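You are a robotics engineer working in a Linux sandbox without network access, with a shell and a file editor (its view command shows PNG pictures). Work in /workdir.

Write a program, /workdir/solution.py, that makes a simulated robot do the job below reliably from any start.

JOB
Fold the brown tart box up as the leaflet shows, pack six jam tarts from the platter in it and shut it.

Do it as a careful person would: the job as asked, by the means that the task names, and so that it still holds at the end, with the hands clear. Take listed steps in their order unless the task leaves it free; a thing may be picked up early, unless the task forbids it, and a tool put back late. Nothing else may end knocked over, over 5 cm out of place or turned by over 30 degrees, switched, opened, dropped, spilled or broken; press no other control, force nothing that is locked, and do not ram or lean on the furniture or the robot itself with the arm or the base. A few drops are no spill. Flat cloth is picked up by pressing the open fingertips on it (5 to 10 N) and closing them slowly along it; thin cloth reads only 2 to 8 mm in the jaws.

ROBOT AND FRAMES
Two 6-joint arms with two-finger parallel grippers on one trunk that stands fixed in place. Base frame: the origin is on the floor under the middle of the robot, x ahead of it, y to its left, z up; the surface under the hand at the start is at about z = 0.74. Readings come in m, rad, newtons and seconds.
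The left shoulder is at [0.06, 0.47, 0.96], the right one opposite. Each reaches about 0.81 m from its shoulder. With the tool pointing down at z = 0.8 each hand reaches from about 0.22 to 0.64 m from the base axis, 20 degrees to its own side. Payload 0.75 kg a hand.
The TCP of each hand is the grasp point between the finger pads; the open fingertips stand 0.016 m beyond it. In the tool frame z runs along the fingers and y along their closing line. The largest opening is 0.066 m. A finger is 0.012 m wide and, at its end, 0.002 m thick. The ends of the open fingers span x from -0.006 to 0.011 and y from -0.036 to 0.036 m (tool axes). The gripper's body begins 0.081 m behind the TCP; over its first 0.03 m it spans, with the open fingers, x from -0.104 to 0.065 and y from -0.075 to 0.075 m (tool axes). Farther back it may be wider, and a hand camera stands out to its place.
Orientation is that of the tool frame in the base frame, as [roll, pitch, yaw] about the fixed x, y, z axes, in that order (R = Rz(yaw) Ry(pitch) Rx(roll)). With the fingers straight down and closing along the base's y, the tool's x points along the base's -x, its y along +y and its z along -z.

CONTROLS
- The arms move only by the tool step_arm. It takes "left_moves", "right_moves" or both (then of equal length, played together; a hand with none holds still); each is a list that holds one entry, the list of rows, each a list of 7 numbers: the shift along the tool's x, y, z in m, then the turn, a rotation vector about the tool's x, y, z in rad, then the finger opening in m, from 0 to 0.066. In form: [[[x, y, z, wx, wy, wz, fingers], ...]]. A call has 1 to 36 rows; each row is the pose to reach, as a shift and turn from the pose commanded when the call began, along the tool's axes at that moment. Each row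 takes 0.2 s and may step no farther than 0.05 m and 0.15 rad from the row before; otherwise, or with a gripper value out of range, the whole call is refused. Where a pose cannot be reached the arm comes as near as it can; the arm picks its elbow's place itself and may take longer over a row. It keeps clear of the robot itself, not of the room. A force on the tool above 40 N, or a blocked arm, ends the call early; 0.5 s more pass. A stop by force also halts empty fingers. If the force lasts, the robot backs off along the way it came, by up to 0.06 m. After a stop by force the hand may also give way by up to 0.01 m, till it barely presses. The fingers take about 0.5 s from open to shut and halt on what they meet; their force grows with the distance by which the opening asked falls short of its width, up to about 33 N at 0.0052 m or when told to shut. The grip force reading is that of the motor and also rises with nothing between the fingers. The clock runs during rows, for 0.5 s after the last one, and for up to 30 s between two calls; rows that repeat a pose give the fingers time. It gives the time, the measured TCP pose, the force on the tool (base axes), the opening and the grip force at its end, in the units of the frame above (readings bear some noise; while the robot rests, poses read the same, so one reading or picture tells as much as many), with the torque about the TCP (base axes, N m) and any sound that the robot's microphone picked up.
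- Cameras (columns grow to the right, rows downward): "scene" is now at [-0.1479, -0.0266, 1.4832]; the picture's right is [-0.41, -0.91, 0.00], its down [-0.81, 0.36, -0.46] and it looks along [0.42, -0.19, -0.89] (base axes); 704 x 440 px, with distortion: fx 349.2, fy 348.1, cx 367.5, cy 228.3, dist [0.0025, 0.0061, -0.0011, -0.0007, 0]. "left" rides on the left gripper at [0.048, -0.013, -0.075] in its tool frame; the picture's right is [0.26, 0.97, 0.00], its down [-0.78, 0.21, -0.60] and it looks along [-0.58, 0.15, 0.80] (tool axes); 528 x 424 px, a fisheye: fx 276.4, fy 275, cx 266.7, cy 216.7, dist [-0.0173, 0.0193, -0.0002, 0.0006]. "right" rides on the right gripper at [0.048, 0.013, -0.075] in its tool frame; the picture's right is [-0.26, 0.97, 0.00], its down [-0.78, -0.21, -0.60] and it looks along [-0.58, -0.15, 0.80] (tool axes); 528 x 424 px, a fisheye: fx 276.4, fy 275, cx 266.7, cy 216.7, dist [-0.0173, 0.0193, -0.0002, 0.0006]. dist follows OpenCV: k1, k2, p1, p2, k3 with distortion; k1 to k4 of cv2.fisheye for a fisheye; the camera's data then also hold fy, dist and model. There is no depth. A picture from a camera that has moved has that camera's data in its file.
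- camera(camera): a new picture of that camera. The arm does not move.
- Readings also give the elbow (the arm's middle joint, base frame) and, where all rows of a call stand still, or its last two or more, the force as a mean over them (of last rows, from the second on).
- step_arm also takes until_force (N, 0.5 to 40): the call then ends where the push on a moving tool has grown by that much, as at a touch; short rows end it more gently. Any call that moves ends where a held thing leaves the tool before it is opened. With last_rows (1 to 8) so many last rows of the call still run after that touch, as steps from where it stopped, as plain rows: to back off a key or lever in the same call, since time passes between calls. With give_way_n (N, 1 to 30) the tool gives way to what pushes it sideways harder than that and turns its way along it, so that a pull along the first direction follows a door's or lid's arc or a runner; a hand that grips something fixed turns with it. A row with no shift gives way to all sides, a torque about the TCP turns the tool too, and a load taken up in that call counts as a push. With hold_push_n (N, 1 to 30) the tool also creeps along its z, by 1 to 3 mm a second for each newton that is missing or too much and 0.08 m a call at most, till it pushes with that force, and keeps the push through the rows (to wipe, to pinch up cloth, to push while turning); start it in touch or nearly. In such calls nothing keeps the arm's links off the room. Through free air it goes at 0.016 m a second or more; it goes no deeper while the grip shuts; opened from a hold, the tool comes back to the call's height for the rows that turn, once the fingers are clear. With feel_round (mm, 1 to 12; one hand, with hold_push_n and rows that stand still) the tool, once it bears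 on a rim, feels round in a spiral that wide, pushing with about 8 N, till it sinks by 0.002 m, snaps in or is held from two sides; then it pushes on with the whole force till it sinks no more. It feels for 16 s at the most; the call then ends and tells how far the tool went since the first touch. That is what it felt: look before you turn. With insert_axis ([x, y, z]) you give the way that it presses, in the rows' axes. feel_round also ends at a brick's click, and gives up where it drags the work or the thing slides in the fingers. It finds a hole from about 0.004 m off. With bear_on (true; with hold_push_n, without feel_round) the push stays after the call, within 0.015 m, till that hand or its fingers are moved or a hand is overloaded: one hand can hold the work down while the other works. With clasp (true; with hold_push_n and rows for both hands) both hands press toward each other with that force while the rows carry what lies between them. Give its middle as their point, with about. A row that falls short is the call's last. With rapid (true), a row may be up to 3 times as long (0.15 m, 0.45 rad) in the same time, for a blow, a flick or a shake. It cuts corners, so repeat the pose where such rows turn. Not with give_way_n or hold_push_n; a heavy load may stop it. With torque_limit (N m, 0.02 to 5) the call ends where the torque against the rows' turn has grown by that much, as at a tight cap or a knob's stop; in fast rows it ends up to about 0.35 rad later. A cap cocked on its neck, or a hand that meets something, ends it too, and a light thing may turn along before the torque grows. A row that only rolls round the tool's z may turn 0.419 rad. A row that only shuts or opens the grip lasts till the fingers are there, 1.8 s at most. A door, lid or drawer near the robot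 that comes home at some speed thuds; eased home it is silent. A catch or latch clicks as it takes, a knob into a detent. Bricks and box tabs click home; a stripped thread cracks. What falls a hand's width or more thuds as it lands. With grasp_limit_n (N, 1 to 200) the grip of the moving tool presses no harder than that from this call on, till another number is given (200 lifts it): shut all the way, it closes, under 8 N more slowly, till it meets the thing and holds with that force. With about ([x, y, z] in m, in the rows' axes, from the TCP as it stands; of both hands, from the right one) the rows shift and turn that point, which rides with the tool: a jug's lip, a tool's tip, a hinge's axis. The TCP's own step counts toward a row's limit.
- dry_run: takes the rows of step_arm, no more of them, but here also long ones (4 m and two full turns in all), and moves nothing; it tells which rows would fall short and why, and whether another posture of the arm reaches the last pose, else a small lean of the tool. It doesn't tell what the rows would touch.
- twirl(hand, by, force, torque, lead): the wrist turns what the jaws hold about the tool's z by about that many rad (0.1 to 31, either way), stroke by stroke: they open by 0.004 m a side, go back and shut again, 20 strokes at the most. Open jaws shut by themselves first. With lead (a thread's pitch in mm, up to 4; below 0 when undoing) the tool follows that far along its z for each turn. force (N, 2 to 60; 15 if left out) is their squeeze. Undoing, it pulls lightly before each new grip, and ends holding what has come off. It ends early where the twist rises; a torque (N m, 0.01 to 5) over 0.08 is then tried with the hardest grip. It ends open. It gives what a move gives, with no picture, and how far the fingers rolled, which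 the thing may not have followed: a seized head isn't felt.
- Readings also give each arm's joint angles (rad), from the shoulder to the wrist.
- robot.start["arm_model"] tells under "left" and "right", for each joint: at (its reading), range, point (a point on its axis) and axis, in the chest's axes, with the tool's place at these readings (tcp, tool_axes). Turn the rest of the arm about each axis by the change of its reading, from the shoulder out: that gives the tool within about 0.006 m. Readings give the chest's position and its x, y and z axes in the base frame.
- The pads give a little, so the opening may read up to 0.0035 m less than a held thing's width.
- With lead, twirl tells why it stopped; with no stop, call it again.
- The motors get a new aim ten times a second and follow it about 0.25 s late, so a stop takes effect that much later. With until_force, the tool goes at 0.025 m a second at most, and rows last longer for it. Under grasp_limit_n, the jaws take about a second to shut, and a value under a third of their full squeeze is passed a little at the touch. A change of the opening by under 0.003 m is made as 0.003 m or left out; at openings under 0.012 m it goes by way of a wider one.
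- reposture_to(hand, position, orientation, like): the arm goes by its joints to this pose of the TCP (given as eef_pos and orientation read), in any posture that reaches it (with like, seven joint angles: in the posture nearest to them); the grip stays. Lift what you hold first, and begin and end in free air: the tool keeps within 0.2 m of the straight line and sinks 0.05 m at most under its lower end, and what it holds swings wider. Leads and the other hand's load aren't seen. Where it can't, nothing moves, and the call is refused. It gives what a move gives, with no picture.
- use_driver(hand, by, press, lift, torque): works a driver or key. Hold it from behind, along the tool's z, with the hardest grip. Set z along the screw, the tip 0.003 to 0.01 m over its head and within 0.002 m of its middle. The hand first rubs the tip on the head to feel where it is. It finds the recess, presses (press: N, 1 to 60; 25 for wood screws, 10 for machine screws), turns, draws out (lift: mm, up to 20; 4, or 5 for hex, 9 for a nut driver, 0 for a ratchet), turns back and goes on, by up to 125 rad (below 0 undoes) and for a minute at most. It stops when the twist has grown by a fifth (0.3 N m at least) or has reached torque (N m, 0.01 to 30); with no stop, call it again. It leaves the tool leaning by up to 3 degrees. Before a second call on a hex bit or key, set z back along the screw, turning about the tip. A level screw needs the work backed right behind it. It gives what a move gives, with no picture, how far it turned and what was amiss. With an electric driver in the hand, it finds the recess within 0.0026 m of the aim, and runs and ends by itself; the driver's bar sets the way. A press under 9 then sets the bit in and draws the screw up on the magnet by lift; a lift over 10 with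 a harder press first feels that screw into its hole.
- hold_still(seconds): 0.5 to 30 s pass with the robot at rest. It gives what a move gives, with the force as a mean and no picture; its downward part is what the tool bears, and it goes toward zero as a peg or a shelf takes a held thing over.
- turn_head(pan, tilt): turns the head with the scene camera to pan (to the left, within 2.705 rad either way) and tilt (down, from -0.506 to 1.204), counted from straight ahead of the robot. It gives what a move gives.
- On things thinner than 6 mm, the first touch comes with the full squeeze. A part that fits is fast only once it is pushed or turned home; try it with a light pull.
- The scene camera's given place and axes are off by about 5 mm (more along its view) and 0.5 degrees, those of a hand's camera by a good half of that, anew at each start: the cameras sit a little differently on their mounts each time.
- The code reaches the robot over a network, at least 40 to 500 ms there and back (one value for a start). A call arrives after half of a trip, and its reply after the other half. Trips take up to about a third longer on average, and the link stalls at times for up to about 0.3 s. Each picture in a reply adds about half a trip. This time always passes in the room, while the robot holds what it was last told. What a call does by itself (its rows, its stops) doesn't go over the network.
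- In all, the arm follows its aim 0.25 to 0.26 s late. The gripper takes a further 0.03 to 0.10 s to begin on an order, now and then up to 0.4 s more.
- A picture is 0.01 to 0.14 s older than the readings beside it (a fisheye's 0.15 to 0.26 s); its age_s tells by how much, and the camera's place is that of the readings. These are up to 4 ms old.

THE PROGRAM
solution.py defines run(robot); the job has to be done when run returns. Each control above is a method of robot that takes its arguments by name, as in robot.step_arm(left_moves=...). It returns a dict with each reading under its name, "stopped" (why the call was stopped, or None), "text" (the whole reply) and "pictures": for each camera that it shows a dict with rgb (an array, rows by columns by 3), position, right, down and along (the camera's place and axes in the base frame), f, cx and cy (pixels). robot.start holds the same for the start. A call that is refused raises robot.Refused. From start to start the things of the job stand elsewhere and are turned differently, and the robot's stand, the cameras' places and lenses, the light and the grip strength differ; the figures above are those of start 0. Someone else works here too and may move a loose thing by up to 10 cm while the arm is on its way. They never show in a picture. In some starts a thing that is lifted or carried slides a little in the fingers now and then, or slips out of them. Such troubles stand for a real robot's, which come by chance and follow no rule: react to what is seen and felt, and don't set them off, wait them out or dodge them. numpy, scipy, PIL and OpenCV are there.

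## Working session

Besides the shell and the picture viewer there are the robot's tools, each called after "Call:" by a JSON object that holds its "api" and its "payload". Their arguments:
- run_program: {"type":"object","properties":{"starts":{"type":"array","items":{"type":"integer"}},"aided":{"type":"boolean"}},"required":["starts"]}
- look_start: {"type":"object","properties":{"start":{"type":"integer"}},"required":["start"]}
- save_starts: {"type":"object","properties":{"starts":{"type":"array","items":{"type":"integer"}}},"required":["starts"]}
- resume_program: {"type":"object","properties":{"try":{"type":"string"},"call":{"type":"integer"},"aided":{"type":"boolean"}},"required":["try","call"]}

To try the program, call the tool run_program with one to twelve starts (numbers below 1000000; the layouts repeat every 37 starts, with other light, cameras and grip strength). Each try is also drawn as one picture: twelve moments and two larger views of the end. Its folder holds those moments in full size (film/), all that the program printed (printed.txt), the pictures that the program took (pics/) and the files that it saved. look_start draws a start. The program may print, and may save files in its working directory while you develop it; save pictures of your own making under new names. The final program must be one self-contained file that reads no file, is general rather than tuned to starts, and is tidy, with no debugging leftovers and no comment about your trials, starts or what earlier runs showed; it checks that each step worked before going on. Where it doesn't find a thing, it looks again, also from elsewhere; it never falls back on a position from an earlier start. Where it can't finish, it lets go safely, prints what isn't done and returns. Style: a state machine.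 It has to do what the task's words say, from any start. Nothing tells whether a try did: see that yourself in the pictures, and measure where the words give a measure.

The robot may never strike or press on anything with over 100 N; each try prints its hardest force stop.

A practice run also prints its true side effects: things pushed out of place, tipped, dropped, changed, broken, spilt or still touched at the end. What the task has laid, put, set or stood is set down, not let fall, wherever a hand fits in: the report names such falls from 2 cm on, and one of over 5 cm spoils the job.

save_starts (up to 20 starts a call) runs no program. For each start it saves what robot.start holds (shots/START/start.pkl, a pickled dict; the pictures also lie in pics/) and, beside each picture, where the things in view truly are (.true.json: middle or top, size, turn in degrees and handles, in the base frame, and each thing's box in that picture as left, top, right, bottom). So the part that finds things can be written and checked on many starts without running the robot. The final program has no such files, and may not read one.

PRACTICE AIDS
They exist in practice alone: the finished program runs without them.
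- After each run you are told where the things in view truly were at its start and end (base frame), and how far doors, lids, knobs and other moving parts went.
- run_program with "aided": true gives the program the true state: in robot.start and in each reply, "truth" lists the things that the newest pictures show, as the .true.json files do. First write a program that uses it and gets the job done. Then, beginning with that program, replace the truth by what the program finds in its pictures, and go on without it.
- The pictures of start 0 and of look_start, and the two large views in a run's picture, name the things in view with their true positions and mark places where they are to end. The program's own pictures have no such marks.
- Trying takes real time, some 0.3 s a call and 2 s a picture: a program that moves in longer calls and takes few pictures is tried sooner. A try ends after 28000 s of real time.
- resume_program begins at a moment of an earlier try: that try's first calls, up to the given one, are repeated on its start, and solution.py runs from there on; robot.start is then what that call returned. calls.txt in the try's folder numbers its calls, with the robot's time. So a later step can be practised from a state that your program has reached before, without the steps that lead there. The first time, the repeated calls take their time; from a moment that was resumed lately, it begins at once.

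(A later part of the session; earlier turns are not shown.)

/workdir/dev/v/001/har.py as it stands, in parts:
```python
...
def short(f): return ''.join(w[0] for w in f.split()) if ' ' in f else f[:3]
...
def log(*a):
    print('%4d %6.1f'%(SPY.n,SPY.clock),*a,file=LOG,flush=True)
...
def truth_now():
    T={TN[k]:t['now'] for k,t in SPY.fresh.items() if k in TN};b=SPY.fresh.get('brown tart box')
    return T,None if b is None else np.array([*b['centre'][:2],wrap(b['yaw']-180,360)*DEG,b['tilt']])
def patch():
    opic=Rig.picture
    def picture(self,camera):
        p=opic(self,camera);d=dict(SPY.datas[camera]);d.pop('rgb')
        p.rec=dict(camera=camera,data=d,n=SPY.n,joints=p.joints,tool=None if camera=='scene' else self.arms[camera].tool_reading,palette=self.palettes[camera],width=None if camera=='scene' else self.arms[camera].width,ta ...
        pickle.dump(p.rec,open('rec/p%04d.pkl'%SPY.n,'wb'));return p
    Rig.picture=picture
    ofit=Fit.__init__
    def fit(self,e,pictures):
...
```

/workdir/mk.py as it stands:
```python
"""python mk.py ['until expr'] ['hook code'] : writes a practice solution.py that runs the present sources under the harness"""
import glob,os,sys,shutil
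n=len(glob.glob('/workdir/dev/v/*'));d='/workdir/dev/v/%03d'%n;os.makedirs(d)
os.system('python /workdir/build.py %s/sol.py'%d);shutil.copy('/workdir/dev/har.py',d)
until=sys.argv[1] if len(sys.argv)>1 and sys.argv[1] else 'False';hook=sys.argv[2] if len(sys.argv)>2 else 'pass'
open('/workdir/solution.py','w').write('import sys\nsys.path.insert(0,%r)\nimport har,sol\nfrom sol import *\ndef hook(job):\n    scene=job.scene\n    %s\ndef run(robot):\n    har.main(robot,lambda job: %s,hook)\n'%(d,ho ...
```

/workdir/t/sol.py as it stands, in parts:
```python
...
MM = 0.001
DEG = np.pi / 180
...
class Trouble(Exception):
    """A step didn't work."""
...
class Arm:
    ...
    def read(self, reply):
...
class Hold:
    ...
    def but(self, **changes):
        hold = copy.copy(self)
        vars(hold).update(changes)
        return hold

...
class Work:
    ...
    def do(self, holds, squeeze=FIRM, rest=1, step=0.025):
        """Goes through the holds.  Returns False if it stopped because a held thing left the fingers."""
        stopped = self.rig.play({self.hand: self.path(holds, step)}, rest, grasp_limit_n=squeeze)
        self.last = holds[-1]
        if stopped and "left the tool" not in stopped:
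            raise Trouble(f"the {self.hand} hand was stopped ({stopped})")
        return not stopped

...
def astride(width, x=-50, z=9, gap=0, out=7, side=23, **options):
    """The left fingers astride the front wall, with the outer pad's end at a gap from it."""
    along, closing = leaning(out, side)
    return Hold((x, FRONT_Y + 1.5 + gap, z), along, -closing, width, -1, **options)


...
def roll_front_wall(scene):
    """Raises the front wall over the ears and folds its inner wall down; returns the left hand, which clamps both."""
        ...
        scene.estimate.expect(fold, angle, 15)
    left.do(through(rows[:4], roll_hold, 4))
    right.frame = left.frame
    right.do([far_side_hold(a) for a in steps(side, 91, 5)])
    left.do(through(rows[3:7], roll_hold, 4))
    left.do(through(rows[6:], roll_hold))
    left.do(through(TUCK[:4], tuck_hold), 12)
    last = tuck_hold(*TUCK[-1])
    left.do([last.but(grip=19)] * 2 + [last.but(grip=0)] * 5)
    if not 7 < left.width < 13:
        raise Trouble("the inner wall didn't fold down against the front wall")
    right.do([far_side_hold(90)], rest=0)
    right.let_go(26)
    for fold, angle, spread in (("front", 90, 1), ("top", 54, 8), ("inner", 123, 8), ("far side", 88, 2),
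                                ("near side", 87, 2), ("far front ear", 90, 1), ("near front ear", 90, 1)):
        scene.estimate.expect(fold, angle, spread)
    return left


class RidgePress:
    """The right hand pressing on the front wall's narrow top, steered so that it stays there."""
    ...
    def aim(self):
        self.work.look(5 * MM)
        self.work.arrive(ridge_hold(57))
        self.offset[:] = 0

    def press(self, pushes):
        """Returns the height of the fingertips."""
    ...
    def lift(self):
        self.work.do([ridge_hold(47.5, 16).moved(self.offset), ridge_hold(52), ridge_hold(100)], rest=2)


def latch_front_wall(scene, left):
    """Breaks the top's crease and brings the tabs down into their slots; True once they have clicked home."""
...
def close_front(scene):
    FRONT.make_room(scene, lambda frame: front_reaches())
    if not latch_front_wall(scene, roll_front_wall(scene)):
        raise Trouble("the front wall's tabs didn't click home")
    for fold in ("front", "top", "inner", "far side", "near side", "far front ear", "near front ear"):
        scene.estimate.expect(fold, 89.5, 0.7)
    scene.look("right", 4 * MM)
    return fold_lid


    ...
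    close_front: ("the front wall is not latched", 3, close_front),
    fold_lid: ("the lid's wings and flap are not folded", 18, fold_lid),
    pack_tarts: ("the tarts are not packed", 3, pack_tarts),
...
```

```bash
cd /workdir; for s in 3 27; do echo "#### $s"; awk '/== close_front/{f=1} f' runs/136_start$s/log.txt | cut -c1-210 | head -90; done
```

```text
#### 3
 337  568.5 == close_front
 337  568.5  > move_box [ 425.  -190.   -87.3]
 340  577.8   fit sr [99. 79.] at [ 434.9 -181.4   -0.3] err [ 2.9 -0.4 -0.3]  fro16 inn59 bac25/25 fs71/71 ffe63/63 fbe90/89 ns70 nfe65 nbe88/88
 341  580.4     do r move_box 1579 miss [-0.8 -0.3 -2.4] w 26.7/26 sq 0 F [1. 0. 0.]
 345  585.7     do r take_card 1328 miss [ 0.3 -0.  -0.6] w 1.8/0 sq 33 F [-4. -1.  2.]
 346  587.2     do r move_box 1582 miss [-0.1 -0.5 -0.5] w 1.8/0 sq 34 F [ 5. -0. -1.]
 347  589.9     do r let_go 1335 miss [ 0.4 -1.2  0.1] w 25.7/26 sq 0 F [ 0.  0. -2.]
 349  589.9   fit sr [97. 81.] at [ 425.9 -190.6   -4.9] err [ 3.9 -0.6  0.1]  fro16 inn59 bac24/21 fs71/70 ffe63/63 fbe90/89 ns70/70 nfe66 nbe88/88
 349  589.9  > roll_front_wall
 352  592.8   fit sr [97. 61.] at [ 426.1 -190.5   -5. ] err [ 4.1 -0.5 -0. ]  fro16/16 inn59 bac24/21 fs71/70 ffe63/63 fbe90/89 ns70 nfe66 nbe88/88
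 353  595.4     do r roll_front_wall 1980 miss [-0.8 -1.3 -2.6] w 25.7/26 sq 0 F [ 1. -1.  2.]
 358  601.8     do r take_card 1328 miss [-0.7  0.5  0.7] w 1.8/0 sq 33 F [2. 1. 0.]
 359  603.3     do r roll_front_wall 1982 miss [-0.1 -0.2  0.5] w 1.8/0 sq 33 F [-4. -2. 21.]
 362  608.9   fit sl [98. 81.] at [ 424.3 -190.8   -5.4] err [ 1.3  0.2 -0.4]  fro16/16 top1/4 inn59/56 bac23/21 fs71/74 ffe63/63 fbe90/89 ns70 nfe66/64 nbe88/88
 363  611.4     do l roll_front_wall 1988 miss [-0.6  0.4 -1.4] w 65.5/66 sq 0 F [-3.  2.  3.]
 366  618.2     do l roll_front_wall 1991 miss [-0.8  2.2 -2.2] w 66.0/66 sq 0 F [-3.  8.  4.]
 367  619.9     do r roll_front_wall 1993 miss [2.3 0.9 0.5] w 2.0/0 sq 33 F [ 2.  1. 22.]
 368  624.4     do l roll_front_wall 1994 miss [-1.  -1.   0.4] w 42.5/41 sq 1 F [-4.  5.  7.]
 370  633.7     do l roll_front_wall 1995 miss [-1.5 -1.2 -0.9] w 34.0/34 sq 0 F [-2.  4.  5.]
 371  638.8     do l roll_front_wall 1996 miss [-0.9 -5.1  6.6] w 20.8/10 sq 10 F [-3.  5.  9.]
 372  641.6     do l roll_front_wall 1998 miss [-0.8 -1.1  2. ] w 12.0/0 sq 22 F [-2.  4.  5.]
 373  643.0     do r roll_front_wall 2001 miss [1.5 0.9 0.4] w 1.8/0 sq 33 F [ 1.  1. 20.]
 374  646.0     do r let_go 1335 miss [-1.2 -0.5 -1.4] w 25.7/26 sq 0 F [ 4.  2. -1.]
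 374  646.0  > latch_front_wall
 377  648.2   fit sr [88. 58.] at [ 429.3 -193.    -4.9] err [ 5.3 -1.   0.1] TILT 3 fro90/91 top60/57 inn130/122* bac24 fs88/91 ffe90/90 fbe90 ns87/88 nfe90/90 nbe88/88
 378  651.1     do r aim 2018 miss [-0.9  0.  -3.1] w 11.8/12 sq 0 F [-1. -0.  0.]
 383  657.5     do l latch_front_wall 2045 miss [-2.7  1.3 -3.6] w 9.0/8 sq 18 F [-4.  6.  5.]
 384  658.8     do r press 2025 miss [-1.   0.8  4.3] w 11.8/12 sq 0 F [-3. -3.  5.]
 385  660.1     do r press 2025 miss [-1.4  1.6  4. ] w 11.5/12 sq 0 F [-3. -3. 14.]
 386  661.4     do r press 2025 miss [-1.8  2.7  3.9] w 11.0/12 sq 0 F [-6. -4. 19.]
 387  662.7     do r press 2025 miss [-2.1  3.7  3.8] w 11.0/12 sq 0 F [ 1.  2. 23.]
 388  664.0     do r press 2025 miss [-2.1  4.9  3.7] w 10.7/12 sq 0 F [ 0.  2. 29.]
 389  666.2     do l latch_front_wall 2047 miss [ 0.8  2.  -1.6] w 22.5/22 sq 1 F [-5. 10.  2.]
 390  667.5     do r press 2025 miss [-2.4  3.9  2.1] w 11.0/12 sq 0 F [ 1.  3. 27.]
 391  668.8     do r press 2025 miss [-2.1  3.5  2.3] w 11.0/12 sq 0 F [-5. -4. 27.]
 392  670.0     do r press 2025 miss [-2.4  3.   2.2] w 11.0/12 sq 0 F [-6. -5. 29.]
 393  671.4     do r press 2025 miss [-2.3  2.6  2. ] w 10.5/12 sq 0 F [-1. -0. 34.]
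 394  673.1     do l latch_front_wall 2051 miss [ 3.5 -1.9  2.5] w 38.5/38 sq 0 F [ 1. -2.  1.]
 395  674.7     do l latch_front_wall 2052 miss [3.9 1.6 0.2] w 26.7/26 sq 0 F [-2.  4.  2.]
 396  677.1     do r lift 2034 miss [-0.3  0.9  1.4] w 11.8/12 sq 0 F [ 2.  1. -2.]
 397  679.4     do l latch_front_wall 2054 miss [ 1.   1.4 -1. ] w 8.5/0 sq 29 F [-3.  7.  1.]
 398  681.4     do l latch_front_wall 2056 miss [ 1.4  1.9 -0.3] w 12.5/13 sq 3 F [-4.  7.  2.]
 400  681.4   fit sr [88. 82.] at [ 429.6 -190.3   -4.5] err [ 2.6 -0.3 -0.5]  fro90/90 top78/65* inn112/110 bac23 fs88/88 ffe90/90 fbe90 ns87/88 nfe90/90 nbe88/88
 401  684.0     do r aim 2018 miss [-0.1  0.3  0.4] w 11.8/12 sq 0 F [1. 0. 1.]
 402  685.3     do r press 2025 miss [-0.4 -0.4  3.3] w 11.0/12 sq 0 F [ 0.  0. 13.]
 403  686.6     do r press 2025 miss [-0.7 -0.9  2.9] w 11.0/12 sq 0 F [-1. -1. 16.]
 404  687.9     do r press 2025 miss [-0.7 -1.2  2.9] w 10.7/12 sq 0 F [-6. -7. 22.]
 405  689.8     do r lift 2034 miss [1.5 0.  1.5] w 11.8/12 sq 0 F [ 2.  2. -1.]
 406  692.2     do l latch_front_wall 2054 miss [ 0.7  1.  -1.1] w 8.5/0 sq 22 F [-3.  7.  1.]
 407  694.1     do l latch_front_wall 2056 miss [ 0.9  0.8 -0.7] w 13.0/13 sq 2 F [-4.  7.  1.]
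 409  694.1   fit sr [88. 84.] at [ 429.4 -190.6   -4.3] err [ 3.4  0.4 -0.3]  fro90/90 top78/66* inn112/109 bac23 fs88/88 ffe90/90 fbe90 ns87/88 nfe90/90 nbe88/88
 410  696.7     do r aim 2018 miss [ 0.5 -1.3 -1.3] w 11.8/12 sq 0 F [ 0. -0.  1.]
 413  700.2     do r press 2025 miss [-0.4  0.8  3. ] w 11.8/12 sq 0 F [-2. -2.  5.]
 414  701.5     do r press 2025 miss [-0.6  1.5  2.8] w 11.2/12 sq 0 F [ 1.  2. 15.]
 415  702.8     do r press 2025 miss [-0.8  2.1  2.8] w 11.2/12 sq 0 F [-3. -4. 19.]
 416  704.7     do r lift 2034 miss [-0.8  0.2  0.8] w 11.8/12 sq 0 F [ 0.  0. -2.]
 418  704.7   fit sr [88. 86.] at [ 429.1 -191.    -4.2] err [ 3.1  0.  -0.2]  fro90/89 top78/70* inn112/104* bac23 fs88/88 ffe89/90 fbe90 ns87/88 nfe89/90 nbe88/88
 419  707.4     do r aim 2018 miss [-1.8  0.6 -0.9] w 11.8/12 sq 0 F [1. 0. 1.]
 423  712.7     do l latch_front_wall 2045 miss [ 0.6  0.7 -0.9] w 8.8/8 sq 21 F [ 5. -8. -2.]
 424  714.0     do r press 2025 miss [0.1 0.1 2.8] w 11.8/12 sq 0 F [-3. -3.  4.]
 425  715.3     do r press 2025 miss [0.2 0.6 2.8] w 11.5/12 sq 0 F [-4. -4. 13.]
 426  716.6     do r press 2025 miss [0.4 1.6 2.6] w 11.0/12 sq 0 F [-0.  1. 18.]
 427  717.9     do r press 2025 miss [0.7 3.  2.6] w 11.2/12 sq 0 F [ 2.  3. 23.]
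 428  719.2     do r press 2025 miss [0.8 4.2 2.5] w 11.5/12 sq 0 F [-2. -2. 25.]
 429  721.3    ! step_arm ['heard: click, click']
 429  721.3     do l latch_front_wall 2047 miss [1.1 1.  0.1] w 21.5/22 sq 0 F [-3.  7.  2.]
 430  722.7     do r press 2025 miss [1.  3.2 0.8] w 11.2/12 sq 0 F [ 3.  3. 26.]
 431  724.0     do r press 2025 miss [1.1 2.4 0.7] w 11.5/12 sq 0 F [-1. -2. 26.]
 432  725.3     do r press 2025 miss [1.5 0.9 0.4] w 11.2/12 sq 0 F [-2. -1. 29.]
 433  726.6     do r press 2025 miss [2.  0.1 0.5] w 11.2/12 sq 0 F [-3. -3. 30.]
 434  728.3     do l latch_front_wall 2051 miss [ 1.6 -1.5  2.4] w 37.7/38 sq 0 F [-1.  2.  1.]
 435  729.6     do l latch_front_wall 2052 miss [ 2.9  0.1 -0.8] w 26.0/26 sq 1 F [ 1. -2.  1.]
 436  731.5     do r lift 2034 miss [1.3 0.2 0.5] w 11.8/12 sq 0 F [ 1.  1. -2.]
 437  733.8     do l latch_front_wall 2054 miss [1.3 0.3 1.2] w 8.5/0 sq 33 F [-3.  7.  2.]
 438  735.7     do l latch_front_wall 2056 miss [ 1.2  0.2 -0.2] w 12.5/13 sq 0 F [-4.  7.  1.]
 440  735.7   fit sr [88. 87.] at [ 427.1 -190.2   -3.6] err [ 2.1 -0.2 -0.6]  fro90/89 top78/88* inn111/91* bac23 fs88/89 ffe89/90 fbe90 ns88/89 nfe89/90 nbe88/88
 441  738.4     do r aim 2018 miss [-0.1 -0.4 -2. ] w 11.8/12 sq 0 F [-0.  0.  2.]
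 446  744.2     do r press 2025 miss [-0.1  1.2  1. ] w 11.2/12 sq 0 F [-0.  0.  9.]
 447  745.5     do r press 2025 miss [-0.1  2.1  0.9] w 11.2/12 sq 0 F [ 1.  2. 14.]
 448  746.8     do r press 2025 miss [-0.3  2.9  0.9] w 11.5/12 sq 0 F [-3. -2. 17.]
 449  748.7     do r lift 2034 miss [-0.2  1.1  1.9] w 11.8/12 sq 0 F [ 2.  1. -1.]
 451  748.7   fit sr [88. 86.] at [ 427.1 -190.4   -3.6] err [ 2.1  0.6 -0.6]  fro90/89 top78/88* inn112/91* bac23 fs88/89 ffe89/90 fbe90 ns88/89 nfe89/90 nbe88/88
 452  751.5     do r aim 2018 miss [-2.7 -0.6 -6. ] w 11.8/12 sq 0 F [ 2.  2. -0.]
 457  757.8     do l latch_front_wall 2045 miss [ 0.3  0.8 -1.1] w 9.2/8 sq 7 F [ 4. -7. -3.]
 458  759.1     do r press 2025 miss [0.6 0.4 1.2] w 12.0/12 sq 0 F [-3. -2.  3.]
 459  760.4     do r press 2025 miss [1.3 0.9 1.1] w 11.5/12 sq 0 F [ 1.  1. 13.]
 460  761.7     do r press 2025 miss [1.6 1.3 1.1] w 11.8/12 sq 0 F [-1. -1. 16.]
 461  763.1     do r press 2025 miss [1.9 1.8 1. ] w 12.0/12 sq 0 F [-1. -1. 20.]
 462  764.4     do r press 2025 miss [2.3 2.4 0.9] w 11.8/12 sq 0 F [ 1.  1. 24.]
 463  766.5     do l latch_front_wall 2047 miss [ 0.8  1.1 -0.8] w 22.5/22 sq 0 F [-4.  8.  1.]
#### 27
 346  564.8 == close_front
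 346  564.8  > roll_front_wall
 349  571.7   fit sr [98. 81.] at [ 412.1 -189.6   -9.9] err [-0.9  0.4  0.1]  fro14 inn57 bac24/25 fs68/65 ffe60/61 fbe85/84 ns67 nfe67 nbe88/88
 350  574.5     do r roll_front_wall 1980 miss [ 0.1 -0.3 -1. ] w 26.7/26 sq 0 F [1. 1. 2.]
 353  578.7     do r take_card 1328 miss [ 0.2 -0.6 -0. ] w 1.8/0 sq 34 F [5. 2. 0.]
 354  580.2     do r roll_front_wall 1982 miss [ 0.8 -1.  -0.5] w 1.8/0 sq 33 F [-0. -0. 19.]
 357  586.0   fit sl [97. 94.] at [ 411.4 -189.6  -10.1] err [-1.6  0.4 -0.1]  fro15/15 top2/4 inn57/55 bac25/25 fs68/71 ffe60/61 fbe85/84 ns67 nfe67/65 nbe88
 358  588.7     do l roll_front_wall 1988 miss [-2.  -1.3 -1. ] w 66.0/66 sq 0 F [-2.  2.  2.]
 363  597.7     do l roll_front_wall 1991 miss [-0.8  1.  -0.9] w 66.0/66 sq 0 F [-3.  8.  5.]
 364  599.4     do r roll_front_wall 1993 miss [ 2.2 -0.9 -0.9] w 2.0/0 sq 33 F [ 3.  2. 20.]
 365  604.0     do l roll_front_wall 1994 miss [-1.4 -1.6  1.6] w 40.3/41 sq 1 F [-4.  6.  7.]
 367  613.3     do l roll_front_wall 1995 miss [-2.9 -3.1  0.1] w 33.8/34 sq 0 F [-2.  3.  5.]
 368  618.4     do l roll_front_wall 1996 miss [-0.4 -6.3  8. ] w 21.0/10 sq 10 F [-2.  2.  8.]
 369  621.1     do l roll_front_wall 1998 miss [-0.2 -2.7  3.3] w 12.5/0 sq 23 F [ 0. -0.  8.]
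 370  622.1     do r roll_front_wall 2001 miss [ 1.1 -0.8 -0.8] w 1.8/0 sq 33 F [ 1. -1. 18.]
 371  625.0     do r let_go 1335 miss [-0.7 -0.3  0.2] w 25.7/26 sq 0 F [ 4.  2. -2.]
 371  625.0  > latch_front_wall
 374  627.4   fit sr [92. 57.] at [ 414.  -191.6   -8.7] err [ 0.  -0.6  1.3] TILT 4 fro90/91 top61/57 inn130/122* bac25/25 fs88/91 ffe90/90 fbe85/84 ns87/87 nfe90/90 nbe88/88
 375  630.2     do r aim 2018 miss [-3.7  1.9 -4.1] w 11.8/12 sq 0 F [1. 2. 1.]
 379  635.6     do l latch_front_wall 2045 miss [-0.6  1.4 -1.7] w 10.3/8 sq 10 F [-4.  8.  6.]
 380  637.0     do r press 2025 miss [-0.1 -0.5  3. ] w 11.2/12 sq 0 F [-3. -4. 10.]
 381  638.3     do r press 2025 miss [-0.  -0.6  2.8] w 11.0/12 sq 0 F [-4. -5. 14.]
 382  639.6     do r press 2025 miss [ 0.2 -0.9  2.7] w 11.0/12 sq 0 F [-3. -4. 18.]
 383  640.9     do r press 2025 miss [ 0.5 -1.3  2.5] w 11.0/12 sq 0 F [-4. -5. 22.]
 384  642.3     do r press 2025 miss [ 1.  -1.4  2.5] w 10.7/12 sq 0 F [-3. -5. 25.]
 385  644.4     do l latch_front_wall 2047 miss [-0.3  2.7  0.4] w 22.2/22 sq 2 F [-5.  9.  2.]
 386  645.7     do r press 2025 miss [ 1.4 -1.6  2.1] w 11.0/12 sq 0 F [-2. -4. 25.]
 387  647.0     do r press 2025 miss [ 1.9 -1.9  1.9] w 11.0/12 sq 0 F [ 0. -1. 27.]
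 388  648.4     do r press 2025 miss [ 2.3 -1.9  0.9] w 11.2/12 sq 0 F [-1. -4. 26.]
 389  649.7     do r press 2025 miss [ 2.8 -2.3  0.4] w 11.2/12 sq 0 F [-3. -4. 28.]
 390  651.5     do l latch_front_wall 2051 miss [ 1.4 -1.7  4.9] w 38.5/38 sq 0 F [ 1. -1.  1.]
 391  652.8     do l latch_front_wall 2052 miss [1.8 1.5 1.4] w 25.7/26 sq 1 F [-3.  6.  2.]
 392  654.7     do r lift 2034 miss [0.1 1.  2.2] w 11.8/12 sq 0 F [-0. -1. -2.]
 393  657.0     do l latch_front_wall 2054 miss [ 0.7 -0.4  1.7] w 8.8/0 sq 27 F [-4.  7.  2.]
 394  658.5     do l latch_front_wall 2056 miss [-0.3 -0.5  0.4] w 13.0/13 sq 1 F [-4.  7.  1.]
 396  658.5   fit sr [92. 84.] at [ 415.3 -189.6   -8.2] err [-1.7  0.4 -0.2]  fro90/89 top78/68* inn112/106* bac24/24 fs88/88 ffe90/90 fbe85/84 ns88/88 nfe90/90 nbe88/88
 397  661.2     do r aim 2018 miss [-0.1  1.5 -0.3] w 11.8/12 sq 0 F [1. 1. 0.]
 402  667.0     do r press 2025 miss [ 1.2 -0.5  2.1] w 12.0/12 sq 0 F [ 1. -0.  2.]
 403  668.3     do r press 2025 miss [ 2.2 -0.9  1.6] w 12.0/12 sq 0 F [-3. -3. 12.]
 404  669.7     do r press 2025 miss [ 3.2 -1.2  1.5] w 11.8/12 sq 0 F [ 0. -0. 18.]
 405  671.6     do r lift 2034 miss [ 0.8 -0.4  2.6] w 11.8/12 sq 0 F [-0. -1. -2.]
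 406  674.0     do l latch_front_wall 2054 miss [-0.  -0.3 -0.7] w 8.5/0 sq 33 F [-4.  6.  1.]
 407  675.5     do l latch_front_wall 2056 miss [-0.5 -0.7 -0.6] w 13.5/13 sq 0 F [-4.  7.  1.]
 409  675.5   fit sr [92. 84.] at [ 415.7 -189.6   -8.1] err [-2.3  0.4 -0.1]  fro90/90 top78/70* inn112/108 bac24/23 fs88/88 ffe90/90 fbe85/84 ns88/88 nfe89/90 nbe88/88
 410  678.1     do r aim 2018 miss [ 2.  -0.5  0.1] w 11.8/12 sq 0 F [0. 2. 2.]
 415  684.0     do r press 2025 miss [1.7 0.3 1.2] w 11.5/12 sq 0 F [-1.  1. 10.]
 416  685.3     do r press 2025 miss [ 2.9 -0.5  0.6] w 12.0/12 sq 1 F [-1. -1. 10.]
 417  686.6    ! step_arm ['heard: click, click']
 417  686.6     do r press 2025 miss [ 4.5 -1.   0.4] w 11.8/12 sq 0 F [ 5.  5. 16.]
 418  688.2     do l latch_front_wall 2063 miss [-0.7 -1.1  0. ] w 30.5/30 sq 0 F [ 4. -7. -2.]
 419  689.5     do r press 2025 miss [ 6.  -1.7  0.3] w 11.8/12 sq 0 F [ 4.  4. 21.]
 420  690.8     do r press 2025 miss [ 7.6 -2.2  0.2] w 11.5/12 sq 0 F [ 6.  5. 26.]
 421  692.8     do r lift 2034 miss [ 0.9 -0.6  1.9] w 11.8/12 sq 0 F [-0. -0. -2.]
 422  694.5     do l latch_front_wall 2066 miss [-1.  -1.7  0.2] w 30.5/30 sq 0 F [ 3. -6. -1.]
 422  694.5  < latch_front_wall True
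 424  694.5   fit sr [98. 82.] at [ 414.3 -193.    -7.8] err [-1.7  0.   0.2]  fro90/89 top89/80* inn90/99* bac24/23 fs89/89 ffe89/90 fbe85/84 ns89/89 nfe89/90 nbe88/88
 424  694.5 == fold_lid
 424  694.5 stopped by harness
```

```bash
cd /workdir; for s in 5 9; do echo "#### $s"; awk '/== close_front/{f=1} f' runs/136_start$s/log.txt | cut -c1-210 | head -34; done
```

```text
#### 5
 322  544.4 == close_front
 322  544.4  > roll_front_wall
 325  550.9   fit sr [98. 76.] at [ 426.4 -183.7   -7. ] err [ 1.4  4.3 -0. ]  fro15/14 inn52 bac24/25 fs71/71 ffe62/61 fbe86/86 ns70 nfe66 nbe86/87
 326  553.6     do r roll_front_wall 1980 miss [-0.3 -0.3 -2.9] w 26.9/26 sq 0 F [1. 0. 0.]
 331  560.1     do r take_card 1328 miss [ 1.6 -0.1  2.7] w 1.9/0 sq 31 F [ 3.  2. -0.]
 332  561.7     do r roll_front_wall 1982 miss [ 1.6 -0.4  2.6] w 1.9/0 sq 31 F [-3.  1. 20.]
 335  567.3   fit sl [98. 95.] at [ 426.9 -183.5   -7.8] err [1.9 4.5 0.2]  fro15/14 top1/3 inn52/50 bac24/25 fs71/75 ffe62/61 fbe86/86 ns70 nfe66/65 nbe86
 336  570.0     do l roll_front_wall 1988 miss [-0.6 -0.1  0.7] w 65.9/66 sq 0 F [-2.  3.  2.]
 338  575.7     do l roll_front_wall 1991 miss [ 0.7  1.8 -1.9] w 65.9/66 sq 0 F [-3.  7.  4.]
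 339  577.5     do r roll_front_wall 1993 miss [1.9 0.1 2.3] w 1.9/0 sq 31 F [ 2. -0. 21.]
 340  582.0     do l roll_front_wall 1994 miss [-1.3 -2.7  2.7] w 42.2/41 sq 1 F [-5.  6.  8.]
 342  591.3     do l roll_front_wall 1995 miss [-0.8 -4.2  3.1] w 34.2/34 sq 0 F [-2.  4.  7.]
 343  596.5     do l roll_front_wall 1996 miss [-0.  -8.7 11.9] w 22.1/10 sq 11 F [-3.  2. 10.]
 344  599.4     do l roll_front_wall 1998 miss [-0.  -5.7  7.3] w 15.0/0 sq 19 F [-2.  3.  7.]
 344  599.4 PRINT Trying again, as the inner wall didn't fold down against the front wall.
 347  606.2   fit s [82.] at [ 404.6 -166.2   -6.5] err [1.6 3.8 0.5]  fro32/51* top8/19* inn64/73* bac25/26 fs70/71 ffe62 fbe86/86 ns70/70 nfe66/72* nbe86
 347  606.2 == close_front
 347  606.2  > move_box [ 425.  -190.  -174.5]
 352  621.0   fit sr [99. 58.] at [ 404.7 -166.6   -6.2] err [1.7 3.4 0.8]  fro51 top15 inn77/73 bac25/26 fs70/71 ffe62/73* fbe86/86 ns71 nfe66 nbe87/87
 353  624.2     do r move_box 1579 miss [-11.1 -16.7 -12.5] w 23.4/26 sq 0 F [-2. -9. 26.]
 358  630.6     do r take_card 1328 miss [-3.8 -1.2 -6. ] w 1.9/0 sq 31 F [-1. -1.  0.]
 359  632.4     do r move_box 1582 miss [-7.7  2.5 -6.8] w 1.9/0 sq 31 F [-4.  0.  7.]
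 360  634.9     do r let_go 1335 miss [ -7.5  -4.1 -17.2] w 25.9/26 sq 0 F [-0. -0. -2.]
 362  634.9   fit sr [99. 74.] at [ 419.8 -185.6  -10.1] err [ 2.8  3.4 -0.1]  fro52 top14 inn75/73 bac24/25 fs70/69 ffe62/71* fbe86/86 ns71 nfe67 nbe87/87
 362  634.9  > roll_front_wall
 365  637.8   fit sr [99. 62.] at [ 419.  -185.6  -10. ] err [2.  3.4 0. ]  fro52 top13 inn76/73 bac24/25 fs70/69 ffe62/71* fbe86/86 ns71 nfe67 nbe87/87
 366  640.8     do r roll_front_wall 1980 miss [ -4.9 -15.2  -7.3] w 23.7/26 sq 0 F [-4. -8. 25.]
 371  647.6     do r take_card 1328 miss [-2.8 -2.9 -5.5] w 1.9/0 sq 31 F [-3. -1.  0.]
 372  649.1     do r roll_front_wall 1982 miss [-1.6 -3.6 -6.7] w 1.9/0 sq 31 F [ 0. -0. 24.]
 375  654.9   fit sl [99. 91.] at [ 418.1 -185.4  -10.4] err [2.1 3.6 0.6]  fro51/48 top13/19* inn77/73 bac24/25 fs70/73 ffe62/73* fbe86/86 ns71 nfe67/70 nbe87
 376  658.3     do l roll_front_wall 1988 miss [ -5.7   5.2 -18.6] w 65.9/66 sq 0 F [-4.  5.  2.]
 381  667.4     do l roll_front_wall 1991 miss [-6.1 -5.4 -1.5] w 65.9/66 sq 0 F [-5.  7. 14.]
 382  669.2     do r roll_front_wall 1993 miss [ 2.1 -3.1 -7.2] w 1.9/0 sq 31 F [ 7.  3. 29.]
 383  673.7     do l roll_front_wall 1994 miss [-12.3  -2.6 -18.9] w 41.9/41 sq 0 F [-3.  1.  5.]
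#### 9
 319  484.9 == close_front
 319  484.9  > roll_front_wall
 322  491.0   fit sr [98. 74.] at [ 412.1 -185.7   -8. ] err [-0.9  2.3  0. ]  fro15/15 inn52 bac26/26 fs70/70 ffe64/63 fbe85/84 ns66 nfe66 nbe86/86
 323  493.3     do r roll_front_wall 1980 miss [-0.1 -1.5  1.1] w 26.8/26 sq 0 F [ 0. -0.  1.]
 328  499.1     do r take_card 1328 miss [-2.4 -0.5 -0.2] w 1.7/0 sq 33 F [3. 2. 0.]
 329  500.5     do r roll_front_wall 1982 miss [-1.8 -0.9 -0.9] w 1.7/0 sq 33 F [-3. -1. 20.]
 332  505.9   fit sl [99. 88.] at [ 409.4 -185.9   -8.1] err [-2.6  2.1 -0.1]  fro15/15 top1/3 inn52/49 bac26/26 fs70/73 ffe64/63 fbe85/84 ns66 nfe66/65 nbe86/86
 333  508.3     do l roll_front_wall 1988 miss [0.6 1.5 1.3] w 65.9/66 sq 0 F [-3.  3.  2.]
 335  513.7     do l roll_front_wall 1991 miss [ 0.4  0.9 -0.5] w 65.9/66 sq 0 F [-4.  8.  5.]
 336  515.3     do r roll_front_wall 1993 miss [ 1.7 -0.3 -1.2] w 1.7/0 sq 33 F [ 6.  5. 16.]
 337  519.7     do l roll_front_wall 1994 miss [-1.6 -1.9  2.7] w 40.3/41 sq 2 F [-5.  5.  8.]
 339  528.7     do l roll_front_wall 1995 miss [-1.5 -2.5  1.8] w 34.4/34 sq 2 F [-2.  3.  6.]
 340  533.7     do l roll_front_wall 1996 miss [-1.2 -8.2 10.8] w 21.7/10 sq 9 F [-2.  1.  9.]
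 341  536.4     do l roll_front_wall 1998 miss [-0.8 -4.8  5.8] w 13.1/0 sq 22 F [-1.  1.  7.]
 341  536.4 PRINT Trying again, as the inner wall didn't fold down against the front wall.
 344  542.8   fit s [29.] at [ 393.7 -175.1  -12. ] err [  3.7 -17.1  -4. ] TILT 18 fro71/85* top16/32* inn72/94* bac25/23 fs70/84* ffe64 fbe85/84 ns66/84* nfe66/89* nbe86
 344  542.8   fit s [63.] at [ 420.6 -143.1  -25.6] err [ 30.6  14.9 -17.6] TILT 18 fro51/85* top21/32* inn80/94* bac25/23 fs70/84* ffe64 fbe85/84 ns66/84* nfe66/89* nbe86
 344  542.8 == close_front
 344  542.8  > move_box [ 410.  -190.  -174.5]
 349  553.7   fit sr [27. 16.] at [ 417.2 -151.7  -25.7] err [ 27.2   2.3 -18.7]  fro81 top15 inn66/71* bac26/26 fs71/70 ffe64/73* fbe85/84 ns66 nfe66 nbe85/86
 349  553.7   fit s [18.] at [ 418.9 -143.4  -25.7] err [ 28.9  10.6 -18.7]  fro71 top17 inn72/71 bac25/26 fs70/70 ffe64/73* fbe85/84 ns66 nfe66 nbe86/86
 349  553.7   fit sr [99. 58.] at [ 388.  -152.    -7.3] err [-2.   2.  -0.3]  fro53 top18 inn75/71 bac26/26 fs70/70 ffe64/73* fbe84/84 ns67 nfe66 nbe86/86
 349  553.7 PRINT Trying again, as the box isn't where it was.
 351  560.4   fit s [100.] at [ 387.3 -150.8   -7.4] err [-2.7  3.2 -0.4]  fro53 top18 inn75 bac26/26 fs70/70 ffe64/73* fbe84/84 ns68 nfe66 nbe86/86
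 351  560.4 == close_front
 351  560.4  > move_box [ 410.  -190.  -174.5]
 354  562.8   fit sr [100.  75.] at [ 387.9 -151.9   -7.2] err [-2.1  2.1 -0.2]  fro53 top18 inn77/71* bac25/26 fs70/70 ffe64/73* fbe84/84 ns70 nfe66 nbe86/86
 355  565.3     do r move_box 1579 miss [ 2.2 -1.  -2.9] w 25.8/26 sq 0 F [1. 0. 2.]
 360  571.1     do r take_card 1328 miss [-0.8  0.2  0.8] w 1.7/0 sq 33 F [ 5.  3. -0.]
 361  572.7     do r move_box 1582 miss [ 1.6 -2.3  2.9] w 1.7/0 sq 33 F [-3. -1.  1.]
 362  575.1     do r let_go 1335 miss [ 2.2 -2.1 -1.7] w 25.8/26 sq 0 F [-1. -0. -2.]
 364  575.1   fit sr [99. 84.] at [ 412.4 -191.9  -10.7] err [-1.6  2.1  0.3]  fro52 top24 inn72/69 bac25/24 fs70/69 ffe64/71* fbe84/84 ns70 nfe67 nbe87/86
 364  575.1  > roll_front_wall
 367  577.6   fit sr [99. 70.] at [ 412.6 -192.   -10.8] err [-1.4  2.   0.2]  fro52 top24 inn72/69 bac24/24 fs70/69 ffe64/71* fbe84/84 ns70 nfe67 nbe87/86
```

```bash
cd /workdir; python - <<'E'
import re
p='src/l_front.py';s=open(p).read()
s=s.replace('''    left.do([last.but(grip=19)] * 2 + [last.but(grip=0)] * 5)
    if not 7 < left.width < 13:
        raise Trouble("the inner wall didn't fold down against the front wall")
''','''    left.do([last.but(grip=19)] * 2 + [last.but(grip=0)] * 5)
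    for _ in range(4):
        if left.width > 10.5:
            left.do([last.but(grip=0)] * 5)
    if not 7 < left.width < 13:
        raise Trouble("the inner wall didn't fold down against the front wall")
''')
open(p,'w').write(s)
p='src/o_machine.py';s=open(p).read()
s=s.replace('''    if not latch_front_wall(scene, roll_front_wall(scene)):
        raise''','''    scene.clamp = roll_front_wall(scene)
    return latch_front


def latch_front(scene):
    if not latch_front_wall(scene, scene.clamp):
        raise''')
s=s.replace('''    fold_lid: ("the lid's''','''    latch_front: ("the front wall is not latched", 3, close_front),
    fold_lid: ("the lid's''')
open(p,'w').write(s)
p='dev/har.py';s=open(p).read()
s=s.replace('''def patch():''','''def T(tag='',cams=('scene','right','left'),need=('top','inner','front')):
    SPY.fresh={}
    for c in cams:
        SPY.camera(camera=c);A,b=truth_now()
        if all(k in A for k in need): break
    log('  TRUE',tag,' '.join(short(f)+'%.0f'%v for f,v in A.items()),'' if b is None else b/[MM,MM,DEG,1]);return A
def patch():''')
open(p,'w').write(s)
E
cat > dev/x1.py <<'E'
import sol,har
from sol import *
from har import T
def latch(scene,left):
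    ridge=RidgePress(scene);ridge.aim();left.frame=scene.frame
    scene.rig.heard=''
    ridge.press((12,22,30));T('pressed')
    left.do([astride(15,-62,24,out=4,side=21)]*3);T('w15')
    left.do([astride(15,-56,16,gap=1,out=3),astride(15,gap=1,out=3)],rest=2);T('deep')
    for k in range(3):
        left.do([astride(9.8,out=3,grip=0)]*7);T('firm')
        ridge.press((37,44))
        left.do([astride(12,out=3)]*4);T('w12')
        if 'click' in scene.rig.heard: break
    left.do([astride(30,gap=8)]*3);T('w30')
    ridge.press((48,52));T('pressed');ridge.lift();T('lifted')
    return True
E
sed -i "s#shutil.copy('/workdir/dev/har.py',d)#[shutil.copy(f,d) for f in ['/workdir/dev/har.py']+glob.glob('/workdir/dev/x[0-9]*.py')]#" mk.py
python mk.py "job.state is sol.fold_lid or job.runs[job.state]>0" "import x1;sol.latch_front_wall=x1.latch"; cat solution.py; ls runs/136_start{3,5,9,27}/ck | grep -E "^03[0-9]+" | tr '\n' ' '
```

```text
/workdir/dev/v/002
import sys
sys.path.insert(0,'/workdir/dev/v/002')
import har,sol
from sol import *
def hook(job):
    scene=job.scene
    import x1;sol.latch_front_wall=x1.latch
def run(robot):
    har.main(robot,lambda job: job.state is sol.fold_lid or job.runs[job.state]>0,hook)
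```

```bash
cd /workdir; grep -n "== close_front" runs/136_start*/log.txt; ls runs/136_start3/ck | tail -8
```

```text
runs/136_start27/log.txt:235: 346  564.8 == close_front
runs/136_start3/log.txt:235: 337  568.5 == close_front
runs/136_start3/log.txt:343: 486  800.3 == close_front
runs/136_start3/log.txt:359: 515  867.8 == close_front
runs/136_start3/log.txt:380: 554  936.7 == close_front
runs/136_start5/log.txt:214: 322  544.4 == close_front
runs/136_start5/log.txt:230: 347  606.2 == close_front
runs/136_start5/log.txt:262: 402  714.8 == close_front
runs/136_start5/log.txt:269: 409  733.0 == close_front
runs/136_start9/log.txt:215: 319  484.9 == close_front
runs/136_start9/log.txt:232: 344  542.8 == close_front
runs/136_start9/log.txt:239: 351  560.4 == close_front
runs/136_start9/log.txt:347: 506  775.9 == close_front
0000_0.0_b82c9044.pkl
0273_454.1_1ceb0ed0.pkl
```

Call:
{"api": "resume_program", "payload": {"try": "136_start3", "call": 337, "aided": true}}

```text
start 3: the program crashed; ended at 569 s after 0 calls; force stops 0; side effects: none; picture: runs/137_start3/film.png
truly, at the start (base frame, m): brown tart box middle [0.439, -0.214, 0.742], turned 173.0 degrees; jam tart middle [0.573, 0.11, 0.761], turned 18.0 degrees; brown tart box inside top [0.438, -0.215, 0.743], turned 173.0 degrees; jam tart middle [0.577, 0.196, 0.761], turned 42.0 degrees; jam tart middle [0.566, 0.018, 0.761], turned 32.0 degrees; jam tart middle [0.491, 0.204, 0.761], turned 78.0 degrees; jam tart middle [0.486, 0.11, 0.761], turned 1.0 degrees; jam tart middle [0.483, 0.027, 0.761], turned 43.0 degrees; brown tart box front wall middle [0.454, -0.091, 0.742], turned to -0.1 degrees (shut 90.0, open 0.0); brown tart box right front ear middle [0.338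, -0.074, 0.742], turned to 0.0 degrees (shut 90.0, open 0.0); brown tart box wall top middle [0.458, -0.067, 0.742], turned to -0.0 degrees (shut 90.0, open 0.0); brown tart box right side middle [0.321, -0.198, 0.742], turned to 0.0 degrees (shut 90.0, open 0.0); brown tart box inner wall middle [0.461, -0.042, 0.742], turned to -0.0 degrees (shut 90.0, open 0.0); brown tart box left front ear middle [0.572, -0.104, 0.742], turned to 0.0 degrees (shut 90.0, open 0.0); brown tart box left side middle [0.556, -0.229, 0.742], turned to 0.0 degrees (shut 90.0, open 0.0); platter middle [0.529, 0.111, 0.745], turned -3.0 degrees
truly, at the end (base frame, m): brown tart box middle [0.432, -0.181, 0.741], turned 180.0 degrees; jam tart middle [0.575, 0.113, 0.761], turned 18.0 degrees; brown tart box inside top [0.432, -0.183, 0.743], turned 180.0 degrees; jam tart middle [0.579, 0.2, 0.761], turned 42.0 degrees; jam tart middle [0.568, 0.022, 0.761], turned 32.0 degrees; jam tart middle [0.493, 0.207, 0.761], turned 78.0 degrees; jam tart middle [0.488, 0.114, 0.761], turned 2.0 degrees; jam tart middle [0.485, 0.031, 0.761], turned 44.0 degrees; brown tart box right front ear middle [0.351, -0.071, 0.77], turned to 63.9 degrees (shut 90.0, open 0.0); brown tart box inner wall middle [0.432, -0.026, 0.776], turned to 55.8 degrees (shut 90.0, open 0.0); brown tart box wall top middle [0.432, -0.035, 0.754], turned to 3.5 degrees (shut 90.0, open 0.0); brown tart box front wall middle [0.432, -0.059, 0.747], turned to 15.7 degrees (shut 90.0, open 0.0); brown tart box right side middle [0.328, -0.181, 0.762], turned to 70.2 degrees (shut 90.0, open 0.0); brown tart box left front ear middle [0.513, -0.071, 0.77], turned to 62.8 degrees (shut 90.0, open 0.0); brown tart box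 left side middle [0.535, -0.181, 0.762], turned to 71.0 degrees (shut 90.0, open 0.0); brown tart box right back ear middle [0.351, -0.28, 0.77], turned to 88.1 degrees (shut 90.0, open 0.0)
truly, parts that move: brown tart box front wall turns from 90 (shut) to 0 (open) degrees: -0.1 at the start, -0.1 to 26.5 on the way, 15.7 at the end; brown tart box right front ear turns from 90 (shut) to 0 (open) degrees: 0 at the start, -0.6 to 69.6 on the way, 63.9 at the end; brown tart box wall top turns from 90 (shut) to 0 (open) degrees: -0 at the start, -0 to 14.2 on the way, 3.5 at the end; brown tart box right side turns from 90 (shut) to 0 (open) degrees: 0 at the start, -0.1 to 134.8 on the way, 70.2 at the end; brown tart box inner wall turns from 90 (shut) to 0 (open) degrees: -0 at the start, -0 to 87.6 on the way, 55.8 at the end; brown tart box left front ear turns from 90 (shut) to 0 (open) degrees: 0 at the start, -1.5 to 63.4 on the way, 62.8 at the end; brown tart box left side turns from 90 (shut) to 0 (open) degrees: 0 at the start, -0.1 to 136 on the way, 71 at the end; brown tart box back wall turns from 90 (shut) to 0 (open) degrees: 0 at the start, -0.6 to 0.7 on the way, -0 at the end
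Traceback (most recent call last):
  File "solution.py", line 9, in run
    har.main(robot,lambda job: job.state is sol.fold_lid or job.runs[job.state]>0,hook)
    ~~~~~~~~^^^^^^^^^^^^^^^^^^^^^^^^^^^^^^^^^^^^^^^^^^^^^^^^^^^^^^^^^^^^^^^^^^^^^^^^^^^
  File "/workdir/dev/v/002/har.py", line 91, in main
    SPY.n,job=pickle.load(open(files[-1],'rb'));sc=job.scene;sc.rig.robot=SPY;sc.stage=stages().get(sc.stage)
                               ~~~~~^^^^
IndexError: list index out of range
```

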